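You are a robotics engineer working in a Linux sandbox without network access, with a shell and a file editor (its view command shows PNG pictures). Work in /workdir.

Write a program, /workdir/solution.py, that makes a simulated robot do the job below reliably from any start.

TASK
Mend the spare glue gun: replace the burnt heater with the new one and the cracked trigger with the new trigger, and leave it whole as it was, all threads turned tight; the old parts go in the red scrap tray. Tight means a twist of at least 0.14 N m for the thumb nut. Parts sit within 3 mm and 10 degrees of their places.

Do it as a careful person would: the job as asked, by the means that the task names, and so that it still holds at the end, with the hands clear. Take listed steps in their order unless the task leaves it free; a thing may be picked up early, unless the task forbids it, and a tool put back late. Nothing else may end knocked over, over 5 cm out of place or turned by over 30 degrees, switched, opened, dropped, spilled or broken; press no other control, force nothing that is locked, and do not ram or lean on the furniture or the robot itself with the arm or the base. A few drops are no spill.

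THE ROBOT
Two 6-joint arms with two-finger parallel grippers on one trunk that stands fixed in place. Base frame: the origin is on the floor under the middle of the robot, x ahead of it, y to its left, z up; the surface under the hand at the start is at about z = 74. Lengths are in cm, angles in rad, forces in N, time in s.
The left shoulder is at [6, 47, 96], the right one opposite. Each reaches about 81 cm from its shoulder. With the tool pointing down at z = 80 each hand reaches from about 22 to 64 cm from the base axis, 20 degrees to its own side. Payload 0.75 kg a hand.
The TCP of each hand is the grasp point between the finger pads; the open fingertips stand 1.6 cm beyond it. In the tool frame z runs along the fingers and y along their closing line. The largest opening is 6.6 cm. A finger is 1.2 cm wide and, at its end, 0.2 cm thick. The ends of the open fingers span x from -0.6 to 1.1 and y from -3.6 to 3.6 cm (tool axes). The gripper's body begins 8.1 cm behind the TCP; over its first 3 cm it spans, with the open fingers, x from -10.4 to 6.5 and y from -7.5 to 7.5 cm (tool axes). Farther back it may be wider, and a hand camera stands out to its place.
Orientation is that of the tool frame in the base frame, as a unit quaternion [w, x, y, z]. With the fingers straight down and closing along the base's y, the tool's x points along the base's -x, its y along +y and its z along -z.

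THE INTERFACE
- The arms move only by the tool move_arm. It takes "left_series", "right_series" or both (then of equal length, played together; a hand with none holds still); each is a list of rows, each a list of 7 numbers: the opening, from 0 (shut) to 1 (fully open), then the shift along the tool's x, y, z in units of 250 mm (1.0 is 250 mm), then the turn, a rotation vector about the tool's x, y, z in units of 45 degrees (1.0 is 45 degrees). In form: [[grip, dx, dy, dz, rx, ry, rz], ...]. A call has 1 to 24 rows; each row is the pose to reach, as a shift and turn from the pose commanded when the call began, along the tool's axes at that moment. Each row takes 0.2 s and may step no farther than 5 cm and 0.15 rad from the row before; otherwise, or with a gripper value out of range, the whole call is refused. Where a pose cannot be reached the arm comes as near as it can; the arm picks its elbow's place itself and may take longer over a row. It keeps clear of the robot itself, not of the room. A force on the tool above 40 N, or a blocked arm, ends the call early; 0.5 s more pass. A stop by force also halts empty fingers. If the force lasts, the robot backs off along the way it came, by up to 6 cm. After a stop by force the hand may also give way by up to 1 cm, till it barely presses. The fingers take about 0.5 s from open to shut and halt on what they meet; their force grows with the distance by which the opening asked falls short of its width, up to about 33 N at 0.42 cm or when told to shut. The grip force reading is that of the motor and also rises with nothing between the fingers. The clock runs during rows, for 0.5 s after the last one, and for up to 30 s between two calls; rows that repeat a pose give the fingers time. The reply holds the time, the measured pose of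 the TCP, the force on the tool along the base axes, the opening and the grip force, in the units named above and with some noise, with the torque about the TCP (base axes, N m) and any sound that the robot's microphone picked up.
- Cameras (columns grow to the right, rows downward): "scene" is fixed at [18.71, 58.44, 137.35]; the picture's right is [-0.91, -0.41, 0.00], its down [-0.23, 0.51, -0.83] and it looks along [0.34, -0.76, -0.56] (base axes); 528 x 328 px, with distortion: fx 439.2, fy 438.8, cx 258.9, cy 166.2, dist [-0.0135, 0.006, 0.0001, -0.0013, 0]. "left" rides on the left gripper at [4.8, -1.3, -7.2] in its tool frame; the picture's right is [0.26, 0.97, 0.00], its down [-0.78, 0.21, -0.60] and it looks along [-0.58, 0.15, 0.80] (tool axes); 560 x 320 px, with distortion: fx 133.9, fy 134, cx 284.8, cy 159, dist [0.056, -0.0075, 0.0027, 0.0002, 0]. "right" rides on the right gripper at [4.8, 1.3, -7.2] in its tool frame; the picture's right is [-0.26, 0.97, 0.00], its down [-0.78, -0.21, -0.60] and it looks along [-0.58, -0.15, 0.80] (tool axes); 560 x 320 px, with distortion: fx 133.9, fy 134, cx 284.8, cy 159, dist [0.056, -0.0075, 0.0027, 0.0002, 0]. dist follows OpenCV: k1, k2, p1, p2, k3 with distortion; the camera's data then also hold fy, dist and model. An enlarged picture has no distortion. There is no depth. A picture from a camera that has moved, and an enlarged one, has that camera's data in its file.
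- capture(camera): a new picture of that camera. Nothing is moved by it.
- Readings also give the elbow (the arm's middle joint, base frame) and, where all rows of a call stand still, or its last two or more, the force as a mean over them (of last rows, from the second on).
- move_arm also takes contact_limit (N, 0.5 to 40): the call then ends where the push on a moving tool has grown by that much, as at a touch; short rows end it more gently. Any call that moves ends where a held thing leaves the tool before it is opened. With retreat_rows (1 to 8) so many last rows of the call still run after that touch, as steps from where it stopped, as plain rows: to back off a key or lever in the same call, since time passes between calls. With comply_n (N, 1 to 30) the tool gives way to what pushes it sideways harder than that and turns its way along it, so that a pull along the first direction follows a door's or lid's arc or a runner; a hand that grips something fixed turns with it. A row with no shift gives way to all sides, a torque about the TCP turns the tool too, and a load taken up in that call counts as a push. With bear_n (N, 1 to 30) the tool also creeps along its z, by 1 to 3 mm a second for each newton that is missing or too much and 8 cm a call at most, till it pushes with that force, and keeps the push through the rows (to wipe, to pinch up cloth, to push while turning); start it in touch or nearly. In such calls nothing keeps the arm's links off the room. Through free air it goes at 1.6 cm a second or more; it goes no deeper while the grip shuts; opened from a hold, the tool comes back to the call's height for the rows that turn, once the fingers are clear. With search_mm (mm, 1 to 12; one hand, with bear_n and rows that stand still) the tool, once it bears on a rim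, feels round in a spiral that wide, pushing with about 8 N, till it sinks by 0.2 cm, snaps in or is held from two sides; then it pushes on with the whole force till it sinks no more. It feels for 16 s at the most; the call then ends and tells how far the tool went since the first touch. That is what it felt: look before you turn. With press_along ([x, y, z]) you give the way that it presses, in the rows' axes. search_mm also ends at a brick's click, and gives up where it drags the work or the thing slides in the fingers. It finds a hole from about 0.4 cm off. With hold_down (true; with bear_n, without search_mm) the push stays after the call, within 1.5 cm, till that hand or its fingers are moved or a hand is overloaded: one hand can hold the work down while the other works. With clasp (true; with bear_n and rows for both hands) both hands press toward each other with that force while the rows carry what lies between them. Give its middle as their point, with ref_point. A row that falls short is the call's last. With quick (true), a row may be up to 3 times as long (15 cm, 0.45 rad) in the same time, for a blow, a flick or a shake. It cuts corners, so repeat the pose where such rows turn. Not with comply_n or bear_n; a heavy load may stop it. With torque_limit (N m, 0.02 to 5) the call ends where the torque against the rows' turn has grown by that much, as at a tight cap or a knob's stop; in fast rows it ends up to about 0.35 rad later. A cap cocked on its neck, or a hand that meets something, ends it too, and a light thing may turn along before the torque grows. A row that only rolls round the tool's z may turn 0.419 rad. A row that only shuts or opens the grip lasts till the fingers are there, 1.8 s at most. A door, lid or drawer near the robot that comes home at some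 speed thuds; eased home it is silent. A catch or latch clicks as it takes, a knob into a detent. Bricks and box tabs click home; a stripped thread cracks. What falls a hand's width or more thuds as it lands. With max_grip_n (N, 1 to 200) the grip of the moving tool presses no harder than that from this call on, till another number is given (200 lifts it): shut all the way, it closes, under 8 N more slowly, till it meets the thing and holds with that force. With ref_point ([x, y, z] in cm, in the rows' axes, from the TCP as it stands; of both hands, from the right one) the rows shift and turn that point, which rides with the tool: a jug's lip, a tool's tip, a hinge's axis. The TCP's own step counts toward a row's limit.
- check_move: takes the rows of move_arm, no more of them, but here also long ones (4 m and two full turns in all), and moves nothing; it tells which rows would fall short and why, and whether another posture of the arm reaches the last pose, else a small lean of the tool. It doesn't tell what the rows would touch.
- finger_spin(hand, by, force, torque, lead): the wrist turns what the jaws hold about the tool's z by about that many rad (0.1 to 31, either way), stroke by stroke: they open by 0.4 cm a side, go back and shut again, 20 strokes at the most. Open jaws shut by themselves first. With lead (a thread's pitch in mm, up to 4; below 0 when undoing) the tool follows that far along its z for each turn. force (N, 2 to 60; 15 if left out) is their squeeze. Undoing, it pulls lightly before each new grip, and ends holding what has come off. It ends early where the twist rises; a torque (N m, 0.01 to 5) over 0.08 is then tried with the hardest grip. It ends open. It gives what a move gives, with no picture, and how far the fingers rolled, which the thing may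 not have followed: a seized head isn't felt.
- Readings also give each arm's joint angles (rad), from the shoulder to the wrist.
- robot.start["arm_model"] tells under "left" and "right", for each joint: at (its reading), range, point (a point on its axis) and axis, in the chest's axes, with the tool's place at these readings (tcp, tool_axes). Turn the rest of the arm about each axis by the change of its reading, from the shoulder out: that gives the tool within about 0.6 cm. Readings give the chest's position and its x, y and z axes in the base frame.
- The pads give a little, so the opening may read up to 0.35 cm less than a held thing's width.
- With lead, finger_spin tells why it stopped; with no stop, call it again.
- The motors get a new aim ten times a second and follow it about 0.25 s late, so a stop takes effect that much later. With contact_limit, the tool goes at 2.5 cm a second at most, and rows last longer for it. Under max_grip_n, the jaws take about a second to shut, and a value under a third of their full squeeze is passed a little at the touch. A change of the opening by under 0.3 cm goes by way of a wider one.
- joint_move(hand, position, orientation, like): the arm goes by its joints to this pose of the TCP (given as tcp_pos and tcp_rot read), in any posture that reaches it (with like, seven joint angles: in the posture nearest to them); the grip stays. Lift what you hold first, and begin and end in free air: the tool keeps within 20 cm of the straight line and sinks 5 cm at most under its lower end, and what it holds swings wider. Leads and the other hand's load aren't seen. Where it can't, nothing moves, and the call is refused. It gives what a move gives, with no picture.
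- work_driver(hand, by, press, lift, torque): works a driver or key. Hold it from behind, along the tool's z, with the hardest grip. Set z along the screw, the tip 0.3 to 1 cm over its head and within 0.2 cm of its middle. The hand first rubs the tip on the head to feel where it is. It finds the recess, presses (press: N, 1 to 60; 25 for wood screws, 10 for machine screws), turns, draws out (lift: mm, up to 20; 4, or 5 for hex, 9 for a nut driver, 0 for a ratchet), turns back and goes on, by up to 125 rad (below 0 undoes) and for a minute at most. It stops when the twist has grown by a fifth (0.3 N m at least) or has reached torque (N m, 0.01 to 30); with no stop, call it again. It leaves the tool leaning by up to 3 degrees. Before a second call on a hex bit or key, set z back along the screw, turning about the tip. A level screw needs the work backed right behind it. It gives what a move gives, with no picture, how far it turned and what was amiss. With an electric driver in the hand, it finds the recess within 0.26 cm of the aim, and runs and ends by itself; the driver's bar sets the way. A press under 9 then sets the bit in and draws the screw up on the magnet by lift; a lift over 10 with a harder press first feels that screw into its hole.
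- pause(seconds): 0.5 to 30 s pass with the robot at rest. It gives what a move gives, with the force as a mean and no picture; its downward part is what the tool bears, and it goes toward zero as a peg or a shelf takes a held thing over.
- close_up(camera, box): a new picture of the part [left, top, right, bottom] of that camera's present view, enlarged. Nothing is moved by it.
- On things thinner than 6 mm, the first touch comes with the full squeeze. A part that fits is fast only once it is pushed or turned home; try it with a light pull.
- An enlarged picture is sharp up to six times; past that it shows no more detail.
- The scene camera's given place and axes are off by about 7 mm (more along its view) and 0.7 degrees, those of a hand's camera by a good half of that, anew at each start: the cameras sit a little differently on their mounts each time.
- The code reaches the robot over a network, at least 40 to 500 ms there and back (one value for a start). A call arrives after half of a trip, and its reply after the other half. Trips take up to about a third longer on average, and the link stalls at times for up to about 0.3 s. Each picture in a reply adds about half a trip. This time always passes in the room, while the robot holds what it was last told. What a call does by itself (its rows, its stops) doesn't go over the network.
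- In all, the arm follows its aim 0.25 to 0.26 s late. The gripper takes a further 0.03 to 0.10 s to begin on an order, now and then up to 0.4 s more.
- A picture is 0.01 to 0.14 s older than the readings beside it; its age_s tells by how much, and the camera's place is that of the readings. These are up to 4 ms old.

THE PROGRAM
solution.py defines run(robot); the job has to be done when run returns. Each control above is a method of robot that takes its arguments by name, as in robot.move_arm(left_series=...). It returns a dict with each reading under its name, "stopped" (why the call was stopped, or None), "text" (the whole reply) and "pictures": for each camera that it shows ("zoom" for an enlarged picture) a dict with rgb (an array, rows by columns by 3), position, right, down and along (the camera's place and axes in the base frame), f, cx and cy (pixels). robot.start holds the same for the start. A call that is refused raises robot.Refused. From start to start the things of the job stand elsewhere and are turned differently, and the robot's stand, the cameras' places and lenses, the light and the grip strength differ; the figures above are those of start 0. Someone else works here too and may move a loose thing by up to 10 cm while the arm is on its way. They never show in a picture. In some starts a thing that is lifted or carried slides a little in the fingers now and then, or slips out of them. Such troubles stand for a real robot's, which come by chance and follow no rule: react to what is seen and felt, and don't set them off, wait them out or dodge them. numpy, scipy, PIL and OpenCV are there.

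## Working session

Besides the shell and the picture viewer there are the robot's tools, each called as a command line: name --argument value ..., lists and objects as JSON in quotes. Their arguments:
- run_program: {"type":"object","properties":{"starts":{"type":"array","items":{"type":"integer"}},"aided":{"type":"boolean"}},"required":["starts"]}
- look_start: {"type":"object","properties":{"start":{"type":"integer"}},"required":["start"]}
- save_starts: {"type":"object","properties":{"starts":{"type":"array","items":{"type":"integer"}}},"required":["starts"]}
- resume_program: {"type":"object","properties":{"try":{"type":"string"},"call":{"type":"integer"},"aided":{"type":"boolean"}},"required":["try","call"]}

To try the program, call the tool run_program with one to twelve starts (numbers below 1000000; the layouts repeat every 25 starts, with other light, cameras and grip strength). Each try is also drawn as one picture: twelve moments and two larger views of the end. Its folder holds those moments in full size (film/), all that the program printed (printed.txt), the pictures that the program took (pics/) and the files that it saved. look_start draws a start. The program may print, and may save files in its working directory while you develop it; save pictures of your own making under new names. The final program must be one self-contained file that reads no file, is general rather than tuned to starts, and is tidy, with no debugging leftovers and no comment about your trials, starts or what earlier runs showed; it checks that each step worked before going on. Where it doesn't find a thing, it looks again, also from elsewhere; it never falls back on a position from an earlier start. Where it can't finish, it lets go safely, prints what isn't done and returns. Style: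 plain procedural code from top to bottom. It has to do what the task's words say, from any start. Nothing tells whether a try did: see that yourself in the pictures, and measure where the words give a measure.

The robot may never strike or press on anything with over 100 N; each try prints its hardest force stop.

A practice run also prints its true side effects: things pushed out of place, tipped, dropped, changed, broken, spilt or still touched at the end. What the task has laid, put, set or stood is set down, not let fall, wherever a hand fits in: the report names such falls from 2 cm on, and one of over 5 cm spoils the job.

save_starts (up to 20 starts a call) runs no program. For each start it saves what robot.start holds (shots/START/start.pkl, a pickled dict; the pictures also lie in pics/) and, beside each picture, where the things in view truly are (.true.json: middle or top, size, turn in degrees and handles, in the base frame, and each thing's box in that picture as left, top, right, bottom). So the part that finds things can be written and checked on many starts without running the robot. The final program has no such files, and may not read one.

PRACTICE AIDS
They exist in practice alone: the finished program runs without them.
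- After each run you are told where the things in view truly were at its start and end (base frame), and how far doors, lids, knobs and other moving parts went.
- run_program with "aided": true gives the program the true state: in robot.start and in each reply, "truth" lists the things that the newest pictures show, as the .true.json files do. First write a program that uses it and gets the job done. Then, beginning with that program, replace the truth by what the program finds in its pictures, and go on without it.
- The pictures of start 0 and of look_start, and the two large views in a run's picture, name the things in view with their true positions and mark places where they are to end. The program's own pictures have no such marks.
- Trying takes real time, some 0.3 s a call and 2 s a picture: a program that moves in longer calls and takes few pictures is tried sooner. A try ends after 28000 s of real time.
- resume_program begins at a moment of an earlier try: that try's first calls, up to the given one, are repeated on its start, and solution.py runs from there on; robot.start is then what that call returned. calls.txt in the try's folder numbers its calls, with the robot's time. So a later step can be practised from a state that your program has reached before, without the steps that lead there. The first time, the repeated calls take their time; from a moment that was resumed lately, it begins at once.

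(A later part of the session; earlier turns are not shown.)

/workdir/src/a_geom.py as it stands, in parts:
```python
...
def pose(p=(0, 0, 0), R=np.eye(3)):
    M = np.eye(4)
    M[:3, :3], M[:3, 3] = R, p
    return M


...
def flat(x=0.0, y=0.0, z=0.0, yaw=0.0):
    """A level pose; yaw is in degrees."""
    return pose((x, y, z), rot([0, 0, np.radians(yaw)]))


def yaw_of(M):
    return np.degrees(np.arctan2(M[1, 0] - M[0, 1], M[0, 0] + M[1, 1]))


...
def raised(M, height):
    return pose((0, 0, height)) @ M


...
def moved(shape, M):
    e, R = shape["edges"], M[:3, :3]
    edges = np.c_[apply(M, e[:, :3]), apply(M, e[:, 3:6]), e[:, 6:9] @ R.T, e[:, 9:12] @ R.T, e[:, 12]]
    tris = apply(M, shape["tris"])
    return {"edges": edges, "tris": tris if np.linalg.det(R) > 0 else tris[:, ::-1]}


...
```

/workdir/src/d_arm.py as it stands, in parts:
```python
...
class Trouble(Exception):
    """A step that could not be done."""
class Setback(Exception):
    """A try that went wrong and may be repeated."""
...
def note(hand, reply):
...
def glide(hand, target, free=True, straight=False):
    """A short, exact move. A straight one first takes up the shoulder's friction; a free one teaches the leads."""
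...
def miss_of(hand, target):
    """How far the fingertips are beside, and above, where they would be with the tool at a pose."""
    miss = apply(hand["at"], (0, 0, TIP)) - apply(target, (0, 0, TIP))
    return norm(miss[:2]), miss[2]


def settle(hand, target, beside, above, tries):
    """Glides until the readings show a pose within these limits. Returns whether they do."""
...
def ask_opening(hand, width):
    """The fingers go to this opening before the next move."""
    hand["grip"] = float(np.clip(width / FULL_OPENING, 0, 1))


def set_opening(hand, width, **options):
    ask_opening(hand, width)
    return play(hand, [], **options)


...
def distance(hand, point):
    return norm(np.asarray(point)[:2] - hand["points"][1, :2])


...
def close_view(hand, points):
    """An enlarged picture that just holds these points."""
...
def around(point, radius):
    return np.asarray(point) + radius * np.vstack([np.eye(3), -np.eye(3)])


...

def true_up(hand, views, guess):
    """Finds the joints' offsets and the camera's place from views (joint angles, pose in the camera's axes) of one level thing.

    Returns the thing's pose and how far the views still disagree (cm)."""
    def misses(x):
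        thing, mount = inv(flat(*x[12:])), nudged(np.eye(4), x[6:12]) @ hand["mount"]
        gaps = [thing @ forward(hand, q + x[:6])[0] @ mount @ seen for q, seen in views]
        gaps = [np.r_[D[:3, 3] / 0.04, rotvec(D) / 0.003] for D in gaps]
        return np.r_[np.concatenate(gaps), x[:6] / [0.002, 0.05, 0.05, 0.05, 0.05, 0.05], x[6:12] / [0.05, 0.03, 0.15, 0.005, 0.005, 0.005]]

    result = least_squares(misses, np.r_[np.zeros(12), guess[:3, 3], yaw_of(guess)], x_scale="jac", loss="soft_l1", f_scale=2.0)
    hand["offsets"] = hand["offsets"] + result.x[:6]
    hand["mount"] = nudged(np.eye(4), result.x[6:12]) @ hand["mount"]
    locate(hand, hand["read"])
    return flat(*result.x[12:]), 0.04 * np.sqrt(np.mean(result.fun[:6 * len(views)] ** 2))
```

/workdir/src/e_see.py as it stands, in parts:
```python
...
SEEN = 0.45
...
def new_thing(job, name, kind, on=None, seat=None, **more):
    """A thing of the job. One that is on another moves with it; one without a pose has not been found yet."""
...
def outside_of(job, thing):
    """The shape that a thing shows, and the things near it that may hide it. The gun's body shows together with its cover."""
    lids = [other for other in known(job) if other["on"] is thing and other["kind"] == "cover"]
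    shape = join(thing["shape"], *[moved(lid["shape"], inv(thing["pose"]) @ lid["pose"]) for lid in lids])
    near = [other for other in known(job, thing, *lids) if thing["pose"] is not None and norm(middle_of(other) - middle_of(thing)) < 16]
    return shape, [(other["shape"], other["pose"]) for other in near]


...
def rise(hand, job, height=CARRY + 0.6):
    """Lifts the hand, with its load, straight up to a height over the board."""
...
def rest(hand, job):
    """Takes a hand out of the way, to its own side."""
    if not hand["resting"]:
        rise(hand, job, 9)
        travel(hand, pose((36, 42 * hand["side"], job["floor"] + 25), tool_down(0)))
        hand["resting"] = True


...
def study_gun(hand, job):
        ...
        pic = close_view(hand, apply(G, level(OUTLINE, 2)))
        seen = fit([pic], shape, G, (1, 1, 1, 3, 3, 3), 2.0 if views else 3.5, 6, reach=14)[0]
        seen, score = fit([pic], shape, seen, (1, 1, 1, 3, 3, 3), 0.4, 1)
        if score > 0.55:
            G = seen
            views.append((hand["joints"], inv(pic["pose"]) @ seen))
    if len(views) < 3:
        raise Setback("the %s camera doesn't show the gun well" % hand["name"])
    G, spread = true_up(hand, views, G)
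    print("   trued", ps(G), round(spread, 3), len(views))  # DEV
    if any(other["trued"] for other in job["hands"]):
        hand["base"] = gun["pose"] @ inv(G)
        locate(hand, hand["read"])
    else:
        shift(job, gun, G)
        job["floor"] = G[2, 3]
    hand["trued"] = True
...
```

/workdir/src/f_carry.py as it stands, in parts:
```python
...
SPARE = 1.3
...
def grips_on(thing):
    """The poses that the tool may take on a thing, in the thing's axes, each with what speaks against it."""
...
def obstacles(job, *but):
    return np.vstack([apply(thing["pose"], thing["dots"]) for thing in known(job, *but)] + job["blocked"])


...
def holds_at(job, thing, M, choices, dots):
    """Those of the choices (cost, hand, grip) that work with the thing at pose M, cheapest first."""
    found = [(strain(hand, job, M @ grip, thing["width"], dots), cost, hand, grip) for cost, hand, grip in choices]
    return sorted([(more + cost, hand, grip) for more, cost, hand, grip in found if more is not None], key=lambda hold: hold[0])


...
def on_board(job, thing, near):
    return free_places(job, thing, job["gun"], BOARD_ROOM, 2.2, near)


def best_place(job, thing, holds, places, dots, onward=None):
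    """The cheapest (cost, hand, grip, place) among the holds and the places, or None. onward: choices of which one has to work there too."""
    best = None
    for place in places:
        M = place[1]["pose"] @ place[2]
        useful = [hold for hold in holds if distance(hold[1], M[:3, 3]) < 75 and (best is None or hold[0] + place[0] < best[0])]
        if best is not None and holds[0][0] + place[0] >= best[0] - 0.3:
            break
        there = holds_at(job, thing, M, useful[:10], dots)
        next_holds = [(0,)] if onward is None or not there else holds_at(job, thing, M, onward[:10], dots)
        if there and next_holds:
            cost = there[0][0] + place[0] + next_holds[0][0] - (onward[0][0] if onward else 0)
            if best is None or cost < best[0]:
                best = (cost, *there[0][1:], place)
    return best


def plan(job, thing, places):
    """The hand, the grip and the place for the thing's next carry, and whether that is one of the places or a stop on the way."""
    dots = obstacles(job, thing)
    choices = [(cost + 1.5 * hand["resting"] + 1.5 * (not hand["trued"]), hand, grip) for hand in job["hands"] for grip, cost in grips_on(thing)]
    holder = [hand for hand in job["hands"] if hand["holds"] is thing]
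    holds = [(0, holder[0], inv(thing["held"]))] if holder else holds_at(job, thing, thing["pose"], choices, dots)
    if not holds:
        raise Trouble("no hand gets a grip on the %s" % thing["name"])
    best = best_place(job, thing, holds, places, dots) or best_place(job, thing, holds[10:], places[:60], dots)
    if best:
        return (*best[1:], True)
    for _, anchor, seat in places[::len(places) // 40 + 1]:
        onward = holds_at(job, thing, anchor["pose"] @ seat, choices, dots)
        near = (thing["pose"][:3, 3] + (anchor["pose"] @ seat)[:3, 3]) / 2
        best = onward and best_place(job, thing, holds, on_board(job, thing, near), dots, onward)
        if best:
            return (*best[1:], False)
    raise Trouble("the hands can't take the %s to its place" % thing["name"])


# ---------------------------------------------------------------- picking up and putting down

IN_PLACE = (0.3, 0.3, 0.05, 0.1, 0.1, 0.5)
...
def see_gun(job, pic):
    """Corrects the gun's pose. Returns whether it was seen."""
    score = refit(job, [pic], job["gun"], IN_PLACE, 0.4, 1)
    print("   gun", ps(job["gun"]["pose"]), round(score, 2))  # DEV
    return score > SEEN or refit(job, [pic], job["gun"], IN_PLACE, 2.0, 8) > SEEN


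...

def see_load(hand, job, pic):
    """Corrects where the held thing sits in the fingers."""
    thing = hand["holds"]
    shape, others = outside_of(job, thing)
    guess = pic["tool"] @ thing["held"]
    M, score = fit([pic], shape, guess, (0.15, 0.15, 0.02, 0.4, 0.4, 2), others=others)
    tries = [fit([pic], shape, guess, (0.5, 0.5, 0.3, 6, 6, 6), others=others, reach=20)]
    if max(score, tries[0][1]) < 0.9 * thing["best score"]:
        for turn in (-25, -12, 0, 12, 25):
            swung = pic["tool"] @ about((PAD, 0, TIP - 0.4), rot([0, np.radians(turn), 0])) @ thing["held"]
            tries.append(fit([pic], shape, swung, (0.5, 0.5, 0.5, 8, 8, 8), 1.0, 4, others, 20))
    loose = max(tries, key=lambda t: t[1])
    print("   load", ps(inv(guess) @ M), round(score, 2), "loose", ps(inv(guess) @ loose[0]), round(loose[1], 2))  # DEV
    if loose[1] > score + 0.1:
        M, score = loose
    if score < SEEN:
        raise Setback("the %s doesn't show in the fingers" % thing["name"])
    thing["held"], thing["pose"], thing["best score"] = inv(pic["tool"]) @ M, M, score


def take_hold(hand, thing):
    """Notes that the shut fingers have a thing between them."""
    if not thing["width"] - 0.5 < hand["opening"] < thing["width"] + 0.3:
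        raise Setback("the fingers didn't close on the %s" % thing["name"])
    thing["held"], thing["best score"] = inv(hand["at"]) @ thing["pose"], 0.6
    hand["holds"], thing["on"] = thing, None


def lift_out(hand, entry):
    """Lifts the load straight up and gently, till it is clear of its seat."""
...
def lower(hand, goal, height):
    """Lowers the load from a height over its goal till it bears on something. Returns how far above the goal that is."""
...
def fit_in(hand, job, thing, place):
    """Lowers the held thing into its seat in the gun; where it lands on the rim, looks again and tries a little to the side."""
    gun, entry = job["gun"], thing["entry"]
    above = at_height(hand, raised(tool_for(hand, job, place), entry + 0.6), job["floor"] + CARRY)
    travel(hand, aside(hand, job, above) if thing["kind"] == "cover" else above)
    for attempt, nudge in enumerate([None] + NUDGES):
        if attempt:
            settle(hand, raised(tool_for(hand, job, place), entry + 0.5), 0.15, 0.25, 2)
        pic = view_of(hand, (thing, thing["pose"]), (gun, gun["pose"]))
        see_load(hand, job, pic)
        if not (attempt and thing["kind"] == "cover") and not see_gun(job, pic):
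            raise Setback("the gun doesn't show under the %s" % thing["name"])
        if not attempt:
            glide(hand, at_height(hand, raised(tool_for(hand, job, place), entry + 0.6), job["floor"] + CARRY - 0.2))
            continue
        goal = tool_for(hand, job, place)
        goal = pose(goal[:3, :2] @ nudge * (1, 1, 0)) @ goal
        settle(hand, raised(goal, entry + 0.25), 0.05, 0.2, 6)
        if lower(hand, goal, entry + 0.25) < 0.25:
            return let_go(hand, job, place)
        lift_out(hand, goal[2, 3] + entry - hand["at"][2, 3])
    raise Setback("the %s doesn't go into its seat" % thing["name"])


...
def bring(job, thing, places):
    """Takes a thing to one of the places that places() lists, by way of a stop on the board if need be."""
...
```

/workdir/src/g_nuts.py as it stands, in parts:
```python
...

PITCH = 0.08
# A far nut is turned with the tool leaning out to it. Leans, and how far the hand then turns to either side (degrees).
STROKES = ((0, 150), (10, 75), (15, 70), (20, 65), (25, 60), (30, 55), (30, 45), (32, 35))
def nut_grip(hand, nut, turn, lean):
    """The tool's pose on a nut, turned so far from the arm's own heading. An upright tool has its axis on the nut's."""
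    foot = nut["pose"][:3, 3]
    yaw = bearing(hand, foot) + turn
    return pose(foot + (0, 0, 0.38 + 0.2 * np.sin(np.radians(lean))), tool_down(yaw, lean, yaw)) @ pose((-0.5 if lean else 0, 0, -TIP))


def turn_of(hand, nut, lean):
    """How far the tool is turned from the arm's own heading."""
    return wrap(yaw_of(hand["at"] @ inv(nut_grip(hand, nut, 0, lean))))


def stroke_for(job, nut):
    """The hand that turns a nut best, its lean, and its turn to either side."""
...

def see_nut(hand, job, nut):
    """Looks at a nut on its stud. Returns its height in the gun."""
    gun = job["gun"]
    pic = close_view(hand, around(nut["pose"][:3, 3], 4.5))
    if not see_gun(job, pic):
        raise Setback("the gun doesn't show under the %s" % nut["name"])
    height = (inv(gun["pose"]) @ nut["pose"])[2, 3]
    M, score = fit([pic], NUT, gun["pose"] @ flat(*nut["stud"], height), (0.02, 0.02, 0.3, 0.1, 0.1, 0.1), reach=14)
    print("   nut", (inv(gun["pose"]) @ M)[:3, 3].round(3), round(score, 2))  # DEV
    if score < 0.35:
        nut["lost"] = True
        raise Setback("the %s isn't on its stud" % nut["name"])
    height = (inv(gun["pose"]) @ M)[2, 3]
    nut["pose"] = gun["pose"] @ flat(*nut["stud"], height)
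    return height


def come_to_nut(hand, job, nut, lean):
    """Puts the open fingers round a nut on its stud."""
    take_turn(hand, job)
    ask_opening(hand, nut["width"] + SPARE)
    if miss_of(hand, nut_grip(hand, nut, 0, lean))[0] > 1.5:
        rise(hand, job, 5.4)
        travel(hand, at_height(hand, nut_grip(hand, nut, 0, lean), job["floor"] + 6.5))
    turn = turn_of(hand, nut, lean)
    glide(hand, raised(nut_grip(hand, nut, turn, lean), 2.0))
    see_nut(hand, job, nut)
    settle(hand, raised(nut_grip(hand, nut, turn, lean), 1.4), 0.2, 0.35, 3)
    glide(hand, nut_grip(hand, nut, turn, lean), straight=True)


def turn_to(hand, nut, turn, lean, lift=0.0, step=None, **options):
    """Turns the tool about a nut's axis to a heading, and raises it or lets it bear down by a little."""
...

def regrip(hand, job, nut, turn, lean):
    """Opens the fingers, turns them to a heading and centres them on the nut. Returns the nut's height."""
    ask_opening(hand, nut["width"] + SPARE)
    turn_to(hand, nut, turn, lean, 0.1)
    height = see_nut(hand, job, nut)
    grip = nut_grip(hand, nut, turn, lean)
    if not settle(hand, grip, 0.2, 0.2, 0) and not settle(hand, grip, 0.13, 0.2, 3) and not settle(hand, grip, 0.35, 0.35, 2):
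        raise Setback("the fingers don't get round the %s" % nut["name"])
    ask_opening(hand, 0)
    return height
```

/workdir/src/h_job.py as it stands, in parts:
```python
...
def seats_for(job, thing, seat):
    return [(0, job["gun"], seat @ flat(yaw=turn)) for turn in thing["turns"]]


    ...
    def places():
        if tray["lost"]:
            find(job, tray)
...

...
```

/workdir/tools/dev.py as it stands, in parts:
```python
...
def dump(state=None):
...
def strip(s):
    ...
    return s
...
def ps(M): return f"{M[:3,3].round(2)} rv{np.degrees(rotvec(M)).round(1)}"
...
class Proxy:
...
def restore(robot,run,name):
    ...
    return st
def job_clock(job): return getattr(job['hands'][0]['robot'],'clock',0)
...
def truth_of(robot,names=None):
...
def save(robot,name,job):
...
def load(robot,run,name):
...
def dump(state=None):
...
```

```bash
cd /workdir && python3 - <<'E'
s=open('src/g_nuts.py').read()
a=s.index('def see_nut'); b=s.index('def come_to_nut')
s=s[:a]+'''def see_nut(hand, job, nut):
    """Corrects the gun's pose and the height of a nut on its stud. Returns whether the nut was seen."""
    gun = job["gun"]
    pic = close_view(hand, around(nut["pose"][:3, 3], 4.5))
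    if not see_gun(job, pic):
        raise Setback("the gun doesn't show under the %s" % nut["name"])
    M, score = fit([pic], NUT, gun["pose"] @ flat(*nut["stud"], height_of(job, nut)), (0.02, 0.02, 0.3, 0.1, 0.1, 0.1), reach=14)
    print("   nut", (inv(gun["pose"]) @ M)[:3, 3].round(3), round(score, 2))  # DEV
    if score > 0.38:
        nut["pose"] = gun["pose"] @ flat(*nut["stud"], (inv(gun["pose"]) @ M)[2, 3])
    return score > 0.38


'''+s[b:]
s=s.replace('''def see_nut(''','''def height_of(job, nut):
    return (inv(job["gun"]["pose"]) @ nut["pose"])[2, 3]


def see_nut(''')
a=s.index('def regrip')
s=s[:a]+'''def stroke(hand, job, nut, first, last, lean, force, lift=0.0):
    """Takes a new grip on a nut at one heading and turns it to another. Returns how far the fingers turned."""
    ask_opening(hand, nut["width"] + SPARE)
    turn_to(hand, nut, first, lean, 0.1)
    seen = see_nut(hand, job, nut)
    grip = nut_grip(hand, nut, first, lean)
    if not settle(hand, grip, 0.2, 0.2, 0) and not settle(hand, grip, 0.13, 0.2, 3) and not settle(hand, grip, 0.35, 0.35, 2):
        raise Setback("the fingers don't get round the %s" % nut["name"])
    ask_opening(hand, 0)
    before = miss_of(hand, grip)  # DEV
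    turn_to(hand, nut, last, lean, lift, max_grip_n=force)
    print("   stroke", np.round(before, 2), np.round(miss_of(hand, nut_grip(hand, nut, last, lean)), 2), hand["opening"], hand["push"], job_clock(job))  # DEV
    if hand["opening"] < 1.4:
        nut["lost"] = not seen
        raise Setback("the fingers missed the %s" % nut["name"])
    return turn_of(hand, nut, lean) - first


def comes_off(hand, job, nut):
    """Lifts a gripped nut a little. Where the gun comes along, puts both back and returns False."""
    gun, start = job["gun"], hand["at"]
    nut["pose"] = gun["pose"] @ flat(*nut["stud"], NUT_FREE)
    take_hold(hand, nut)
    lift_out(hand, nut["entry"])
    pic, shape = close_view(hand, around(nut["pose"][:3, 3], 4.5)), outside_of(job, gun)[0]
    stayed, followed = [fit([pic], shape, M @ gun["pose"], (0.3, 0.3, 0.05, tilt, tilt, 1), 0.4, 1, [(NUT, nut["pose"])])[1]
                        for M, tilt in ((np.eye(4), 0.2), (hand["at"] @ inv(start), 1.5))]
    print("   stayed", stayed, "followed", followed)  # DEV
    if followed > stayed + 0.05:
        glide(hand, start, free=False, straight=True)
        hand["holds"], nut["on"] = None, gun
    return hand["holds"] is nut


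def undo(job, nut):
    """Turns a nut off its stud and ends holding it."""
    if nut["lost"]:
        return
    hand, lean, sweep = stroke_for(job, nut)
    come_to_nut(hand, job, nut, lean)
    for _ in range(THREAD // sweep):
        turned = stroke(hand, job, nut, -sweep, sweep, lean, FIRM if nut["left"] > THREAD - 100 else LIGHT)
        nut.setdefault("tight", height_of(job, nut))
        left = THREAD - (height_of(job, nut) - nut["tight"]) / PITCH * 360
        nut["left"] = max(nut["left"], left - 400) - turned
        if nut["left"] < -200:
            if comes_off(hand, job, nut):
                return
            nut["left"] = 100
    raise Trouble("the %s doesn't come off" % nut["name"])


def twist(hand):
    """The torque with which the hand turns clockwise, seen from above."""
    readings = [note(hand, hand["robot"].pause(seconds=0.5))[hand["name"] + "_moment"][2] for _ in range(4)]
    print("   twist", readings)  # DEV
    return np.mean(readings)


def tighten(hand, job, nut, lean):
    """Turns a nut on in small steps with a firm grip, which slips long before the thread would strip. Returns the greatest twist."""
    stroke(hand, job, nut, 35, 30, lean, FIRM)
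    most = 0.0
    for turn in range(24, -37, -6):
        reply = turn_to(hand, nut, turn, lean)
        print("   step", turn, reply[hand["name"] + "_moment"][2], hand["opening"])  # DEV
        if reply[hand["name"] + "_moment"][2] > max(most, TIGHT) - 0.04:
            most = max(most, twist(hand))
        if most > TIGHT + 0.05:
            break
    return most


def do_up(job, nut):
    """Sets a nut on its stud, runs it down the thread and tightens it."""
    if nut["lost"] or nut["on"] is not job["gun"]:
        bring(job, nut, lambda: seats_for(job, nut, flat(*nut["stud"], NUT_FREE)))
        nut["left"] = THREAD
    hand, lean, sweep = stroke_for(job, nut)
    come_to_nut(hand, job, nut, lean)
    for _ in range(THREAD // sweep):
        if nut["left"] > -30:
            starting = height_of(job, nut) > nut["tight"] + 0.38
            turned = stroke(hand, job, nut, sweep, -sweep, lean, LIGHT, -0.3 if starting else 0.0)
            nut["left"] = 0.75 * nut["left"] + 0.25 * (height_of(job, nut) - nut["tight"]) / PITCH * 360 + turned
            print("   left", round(nut["left"]))  # DEV
        elif tighten(hand, job, nut, lean) > TIGHT:
            set_opening(hand, nut["width"] + SPARE)
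            rise(hand, job, 6)
            return
        else:
            nut["left"] = 0
    raise Trouble("the %s doesn't get tight" % nut["name"])
'''
s=s.replace('''PITCH = 0.08
''','''# The thread's pitch (cm) and length (degrees); the grips (N) to run a nut and to tighten it.
PITCH, THREAD = 0.08, 2160
LIGHT, FIRM = 10, 24
# The twist to be read on a tight nut (N m): the 0.14 asked for, and the joints' friction, which shows in the reading.
TIGHT = 0.14 + 0.06
''')
open('src/g_nuts.py','w').write(s)

s=open('src/f_carry.py').read()
a=s.index('def best_place'); b=s.index('# ---------------------------------------------------------------- picking up')
s=s[:a]+'''def best_place(job, thing, holds, places, dots, onward=None):
    """The cheapest (cost, hand, grip, place) among the holds and the places, or None. onward: choices of which one has to work there too."""
    best = None
    for number, place in enumerate(places):
        M = place[1]["pose"] @ place[2]
        if best is not None and holds[0][0] + place[0] >= best[0] - 0.3:
            break
        useful = [hold for hold in holds if distance(hold[1], M[:3, 3]) < 75 and (best is None or hold[0] + place[0] < best[0])]
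        thorough = number < 12 or number % 37 == 0
        there = holds_at(job, thing, M, useful if thorough else useful[:4], dots)
        next_holds = [(0,)] if onward is None or not there else holds_at(job, thing, M, onward[:10], dots)
        if there and next_holds:
            cost = there[0][0] + place[0] + next_holds[0][0] - (onward[0][0] if onward else 0)
            if best is None or cost < best[0]:
                best = (cost, *there[0][1:], place)
    return best


def plan(job, thing, places):
    """The hand, the grip and the place for the thing's next carry, and whether that is one of the places or a stop on the way."""
    dots = obstacles(job, thing)
    choices = [(cost + 1.5 * hand["resting"] + 1.5 * (not hand["trued"]), hand, grip) for hand in job["hands"] for grip, cost in grips_on(thing)]
    holder = [hand for hand in job["hands"] if hand["holds"] is thing]
    holds = [(0, holder[0], inv(thing["held"]))] if holder else holds_at(job, thing, thing["pose"], choices, dots)
    if not holds:
        raise Trouble("no hand gets a grip on the %s" % thing["name"])
    best = best_place(job, thing, holds, places, dots)
    if best:
        return (*best[1:], True)
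    for _, anchor, seat in places[::len(places) // 40 + 1]:
        onward = holds_at(job, thing, anchor["pose"] @ seat, choices, dots)
        near = (thing["pose"][:3, 3] + (anchor["pose"] @ seat)[:3, 3]) / 2
        best = onward and best_place(job, thing, holds, on_board(job, thing, near), dots, onward)
        if best:
            return (*best[1:], False)
    raise Trouble("the hands can't take the %s to its place" % thing["name"])


'''+s[b:]
s=s.replace("if lower(hand, goal, entry + 0.25) < 0.25:","if lower(hand, goal, entry + 0.25) < min(0.25, entry / 2):")
a=s.index('def see_load'); b=s.index('def take_hold')
s=s[:a]+'''def see_load(hand, job, pic):
    """Corrects where the held thing sits in the fingers. It can slide and swing between the pads, but hardly otherwise."""
    thing = hand["holds"]
    shape, others = outside_of(job, thing)
    guess, pads = pic["tool"] @ thing["held"], pic["tool"] @ pose((PAD, 0, TIP - 0.4))
    M, score = fit([pic], shape, guess, (0.15, 0.15, 0.02, 0.4, 0.4, 2), others=others)
    shape, play_in_pads = moved(shape, inv(pads) @ guess), (0.5, 0.2, 0.3, 1, 8, 3)
    tries = [fit([pic], shape, pads, play_in_pads, others=others, reach=20)]
    if max(score, tries[0][1]) < 0.9 * thing["best score"]:
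        tries += [fit([pic], shape, pads @ pose((0, 0, slide), rot([0, np.radians(swing), 0])), play_in_pads, 1.0, 4, others, 20)
                  for swing in (-25, -12, 0, 12, 25) for slide in (0, 0.5)]
    loose, loose_score = max(tries, key=lambda t: t[1])
    print("   load", ps(inv(guess) @ M), round(score, 2), "loose", ps(inv(pads) @ loose), round(loose_score, 2))  # DEV
    if loose_score > score + 0.08:
        M, score = loose @ inv(pads) @ guess, loose_score
    if score < SEEN:
        raise Setback("the %s doesn't show in the fingers" % thing["name"])
    thing["held"], thing["pose"], thing["best score"] = inv(pic["tool"]) @ M, M, score


'''+s[b:]
open('src/f_carry.py','w').write(s)

s=open('src/d_arm.py').read()
s=s.replace('''def true_up(hand, views, guess):
    """Finds the joints' offsets and the camera's place from views (joint angles, pose in the camera's axes) of one level thing.
''','''def true_up(hand, views, guess, height):
    """Finds the joints' offsets and the camera's place from views (joint angles, pose in the camera's axes) of a level thing near a height.
''')
s=s.replace('''x[6:12] / [0.05, 0.03, 0.15, 0.005, 0.005, 0.005]]''','''x[6:12] / [0.05, 0.03, 0.15, 0.005, 0.005, 0.005],
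                     (x[14] - height) / 0.15]''')
open('src/d_arm.py','w').write(s)
s=open('src/e_see.py').read()
s=s.replace("true_up(hand, views, G)","true_up(hand, views, G, job[\"floor\"])")
open('src/e_see.py','w').write(s)
E
cat > solution.py <<'E'
exec(open('/workdir/tools/dev.py').read())
def run(robot):
    robot=Proxy(robot,153)
    old=restore(robot,'015_start0','parked0'); L,R=old['H']['left'],old['H']['right']
    job={'hands':[L,R],'things':[],'overviews':{},'floor':old['gun'][2,3],'squeeze':15,'blocked':[]}
    gun=job['gun']=new_thing(job,'gun','body'); gun['pose']=flat(*old['gun'][:3,3],yaw_of(old['gun'])); gun['lost']=False
    cover=new_thing(job,'cover','cover',gun); link=new_thing(job,'link','link',gun); feeder=new_thing(job,'feeder','feeder',gun)
    oh=new_thing(job,'burnt heater','heater',gun,colour='dark',spot=(-.5,0,1.6),area=13); ot=new_thing(job,'cracked trigger','trigger',gun,colour=None)
    tray=new_thing(job,'tray','tray'); nh=new_thing(job,'new heater','heater'); nt=new_thing(job,'new trigger','trigger')
    nuts=[new_thing(job,'nut'+'AB'[k],'nut',stud=STUDS[k],tight=2.93) for k in (0,1)]
    prev=load(robot,'020_start0','found')
    for t,o in zip(job['things'],prev['things']):
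        if t['lost']: t.update(pose=o['pose'],lost=False)
    for n in nuts: n['pose']=flat(*n['pose'][:2,3],job['floor'])
    rest(L,job); glide(R,raised(R['at'],1))
    try:
        for n in nuts[::-1]:
            do_up(job,n); print(truth_of(robot,['nut','body'])); save(robot,n['name'],job)
    except (Trouble,Setback) as e: print('TROUBLE',e)
    finally: dump()
E
python3 -c "exec(open('/workdir/tools/dev.py').read())"
```

```text
(no output)
```

resume_program --try "015_start0" --call 153 --aided true

```text
start 0: the program ran to its end; ended at 450 s after 66 calls; force stops 0; side effects: gun nut0 is still touched; picture: runs/025_start0/film.png
truly, at the start (base frame, cm): new heater middle [50.4, -33.0, 76.2], turned -21.0 degrees; new trigger middle [32.3, -2.1, 76.2], turned 169.0 degrees; glue gun cover middle [43.2, -0.7, 77.3], turned -90.0 degrees; thumb nut middle [49.4, -1.5, 78.7], turned -90.0 degrees; thumb nut middle [38.8, -6.2, 78.7], turned -90.0 degrees; burnt heater middle [48.2, 4.4, 76.5], turned -90.0 degrees; cracked trigger middle [43.2, -1.6, 76.4], turned -90.0 degrees; red scrap tray top [43.3, -18.9, 75.6], turned 75.0 degrees; beige project board middle [40.5, 0.0, 75.0], turned -90.0 degrees; glue gun body middle [43.2, -0.8, 77.1], turned -90.0 degrees; red scrap tray middle [43.3, -18.9, 76.4], turned -105.0 degrees; glue gun leaflet middle [70.0, 6.9, 87.3], turned -85.0 degrees
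truly, at the end (base frame, cm): new heater middle [50.4, -33.0, 76.2], turned -21.0 degrees; new trigger middle [32.3, -2.1, 76.2], turned 169.0 degrees; glue gun cover middle [43.1, -1.0, 77.9], turned -90.0 degrees; thumb nut middle [38.7, -6.5, 78.9], turned -69.0 degrees; thumb nut middle [32.4, -9.9, 75.8], turned -45.0 degrees; cracked trigger middle [43.1, -1.8, 77.0], turned -89.0 degrees; red scrap tray top [43.3, -18.9, 75.6], turned 75.0 degrees; beige project board middle [40.5, 0.0, 75.0], turned -90.0 degrees; glue gun body middle [43.1, -1.0, 77.7], turned -90.0 degrees; red scrap tray middle [43.3, -18.9, 76.4], turned -105.0 degrees; glue gun leaflet middle [70.0, 6.9, 87.3], turned -85.0 degrees
  plan nutB right [29.03 -9.91 76.86] rv[  0. 180.   0.] [39.15 -6.58 78.33] rv[  0.    0.  -89.9] True 350.2
   see nutB [  8.76 -14.8    0.07] rv[ 0.1 -0.  82. ] 0.49 loose [  8.74 -14.88   0.35] rv[-0.6 -1.8 81.8] 0.52
   gripped nutB 1.91 [-0.05 -0.03 -0.  ] [-0.07 -0.06 -0.04] [ 1.01  0.6   1.73 -0.    0.82  1.15]
   load [ 0.04 -0.04  0.  ] rv[-0.1 -0.1  0.1] 0.71 loose [-0.01 -0.03 -0.11] rv[ 0.4 -1.4 -0.3] 0.73
   gun [43.56 -1.26 74.98] rv[  0.    0.1 -90.9] 0.71
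   load [ 0. -0.  0.] rv[-0.1 -0.1  0.1] 0.73 loose [ 0.01  0.01 -0.05] rv[ 0.3 -1.1  0.1] 0.74
   gun [43.58 -1.26 75.01] rv[  0.    0.2 -90.9] 0.74
   lower [ 0.   -0.   -0.06] ([-0.01, -0.02, 0.2], 1.6) ([0.05, 0.04, -0.11], 3.1) ([0.06, 0.05, -0.13], 8.8)
   gun [43.66 -1.13 75.02] rv[  0.1   0.2 -91.2] 0.83
   see nutB [ 5.45 -4.42  3.42] rv[-0.  -0.  -0.1] 0.61 loose [ 5.43 -4.44  3.61] rv[-2.3 -1.9 -0.2] 0.68
   gun [43.62 -1.14 75.01] rv[  0.1   0.3 -91.2] 0.81
   nut [ 5.454 -4.427  3.382] 0.62
   gun [43.6  -1.15 75.  ] rv[  0.1   0.3 -91.4] 0.97
   nut [ 5.436 -4.442  3.407] 0.7
   stroke [0.05 0.09] [0.17 0.06] 1.82 4.7 385.6
   left 1857
   gun [43.63 -1.16 75.03] rv[  0.1   0.3 -91.2] 0.98
   nut [ 5.442 -4.441  3.321] 0.67
   stroke [0.13 0.06] [ 0.09 -0.1 ] 1.95 4.7 396.5
   left 1533
   gun [43.6  -1.17 75.02] rv[  0.1   0.3 -91.4] 0.98
   nut [ 5.45  -4.438  3.257] 0.68
   stroke [0.04 0.04] [ 0.28 -0.31] 1.82 9.0 405.6
   left 1219
   gun [43.49 -1.09 75.03] rv[  0.1   0.3 -91.2] 0.98
   nut [ 5.468 -4.44   3.203] 0.68
   stroke [ 0.08 -0.1 ] [0.14 0.14] 1.91 0.0 414.7
   left 922
   gun [43.53 -1.14 75.02] rv[  0.1   0.3 -91.4] 0.98
   nut [ 5.468 -4.441  3.155] 0.68
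   stroke [ 0.12 -0.1 ] [ 0.25 -0.04] 1.83 0.1 424.5
   left 645
   gun [43.6  -1.1  75.01] rv[  0.1   0.3 -91.7] 0.99
   nut [ 5.483 -4.443  3.118] 0.7
   stroke [0.07 0.07] [0.11 0.03] 1.92 0.0 433.3
   left 396
   gun [43.6  -1.14 75.02] rv[  0.1   0.3 -91.6] 0.97
   nut [ 5.484 -4.446  3.021] 0.66
   stroke [0.12 0.02] [ 0.04 -0.04] 1.87 -0.7 442.2
   left 100
   gun [43.56 -1.13 75.  ] rv[  0.1   0.3 -91.7] 0.98
   nut [ 5.48  -4.446  2.973] 0.72
   stroke [0.17 0.06] [0.84 0.33] 0.95 -3.1 450.4
TROUBLE the fingers missed the nutB
```

```bash
cd /workdir && ls runs/025_start0/film runs/025_start0/pics | tail -24; tail -5 runs/025_start0/calls.txt | cut -c1-300; cat > /tmp/v.py <<'E'
exec(open('/workdir/tools/dev.py').read())
L=pickle.load(open('/workdir/runs/025_start0/log.pkl','rb'))
for l in L[-12:]: print(l['n'],l['who'],ps(l['at']),l['force'],l['moment'],l['opening'])
E
python3 /tmp/v.py
```

```text
200_zoom.json
200_zoom.png
202_zoom.json
202_zoom.png
217_zoom.json
217_zoom.png
219_zoom.json
219_zoom.png
223_zoom.json
223_zoom.png
228_zoom.json
228_zoom.png
234_zoom.json
234_zoom.png
239_zoom.json
239_zoom.png
243_zoom.json
243_zoom.png
248_zoom.json
248_zoom.png
253_zoom.json
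253_zoom.png
257_zoom.json
257_zoom.png
215 437.8 s joint_move
216 442.2 s move_arm
217 445.8 s move_arm
218 445.8 s close_up
219 450.4 s move_arm
204 play [38.83 -6.35 80.39] rv[-176.8  -32.2   -0.3] [3.7, 3.5, -1.1] [-0.04, 0.0, 0.03] 3.33
206 aim_joints [39.02 -6.64 80.06] rv[176.8  32.3  -0.1] [-3.9, -3.6, 0.3] [0.07, -0.04, 0.02] 3.33
207 aim_joints [38.84 -6.49 80.04] rv[176.8  32.8  -0.4] [0.2, -0.8, 0.0] [-0.05, -0.02, 0.01] 3.33
208 play [39.06 -6.71 80.1 ] rv[137.  116.6  -0.7] [-2.1, -2.8, 0.1] [-0.07, 0.03, 0.02] 1.83
209 play [38.79 -6.24 80.12] rv[-176.9  -31.9    0.1] [1.7, 1.1, -0.4] [0.05, 0.02, 0.0] 3.3
211 aim_joints [39.05 -6.48 80.16] rv[176.8  33.    0.1] [-3.6, -3.7, 0.6] [0.09, -0.05, -0.03] 3.3
212 play [39.08 -6.5  80.12] rv[136.6 117.1   0. ] [-2.9, -2.1, 0.0] [0.02, -0.06, 0.02] 1.92
213 play [39.23 -6.51 80.06] rv[177.3  31.2   0.5] [-0.6, -0.1, 0.1] [0.01, -0.06, 0.04] 3.33
215 aim_joints [39.03 -6.36 80.03] rv[-176.9  -32.7   -0.5] [2.4, 2.9, -1.2] [-0.02, -0.01, -0.03] 3.33
216 play [39.04 -6.46 79.97] rv[-136.2 -117.3   -0.4] [3.2, 2.6, -0.7] [-0.04, -0.03, 0.03] 1.87
217 play [38.89 -6.31 80.  ] rv[-176.9  -31.6   -0.1] [0.1, 1.0, -1.0] [-0.03, -0.05, 0.02] 3.27
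219 play [38.94 -5.66 80.27] rv[-135.1 -118.    -2.4] [6.6, 8.1, -3.1] [0.12, 0.01, 0.1] 0.95
```

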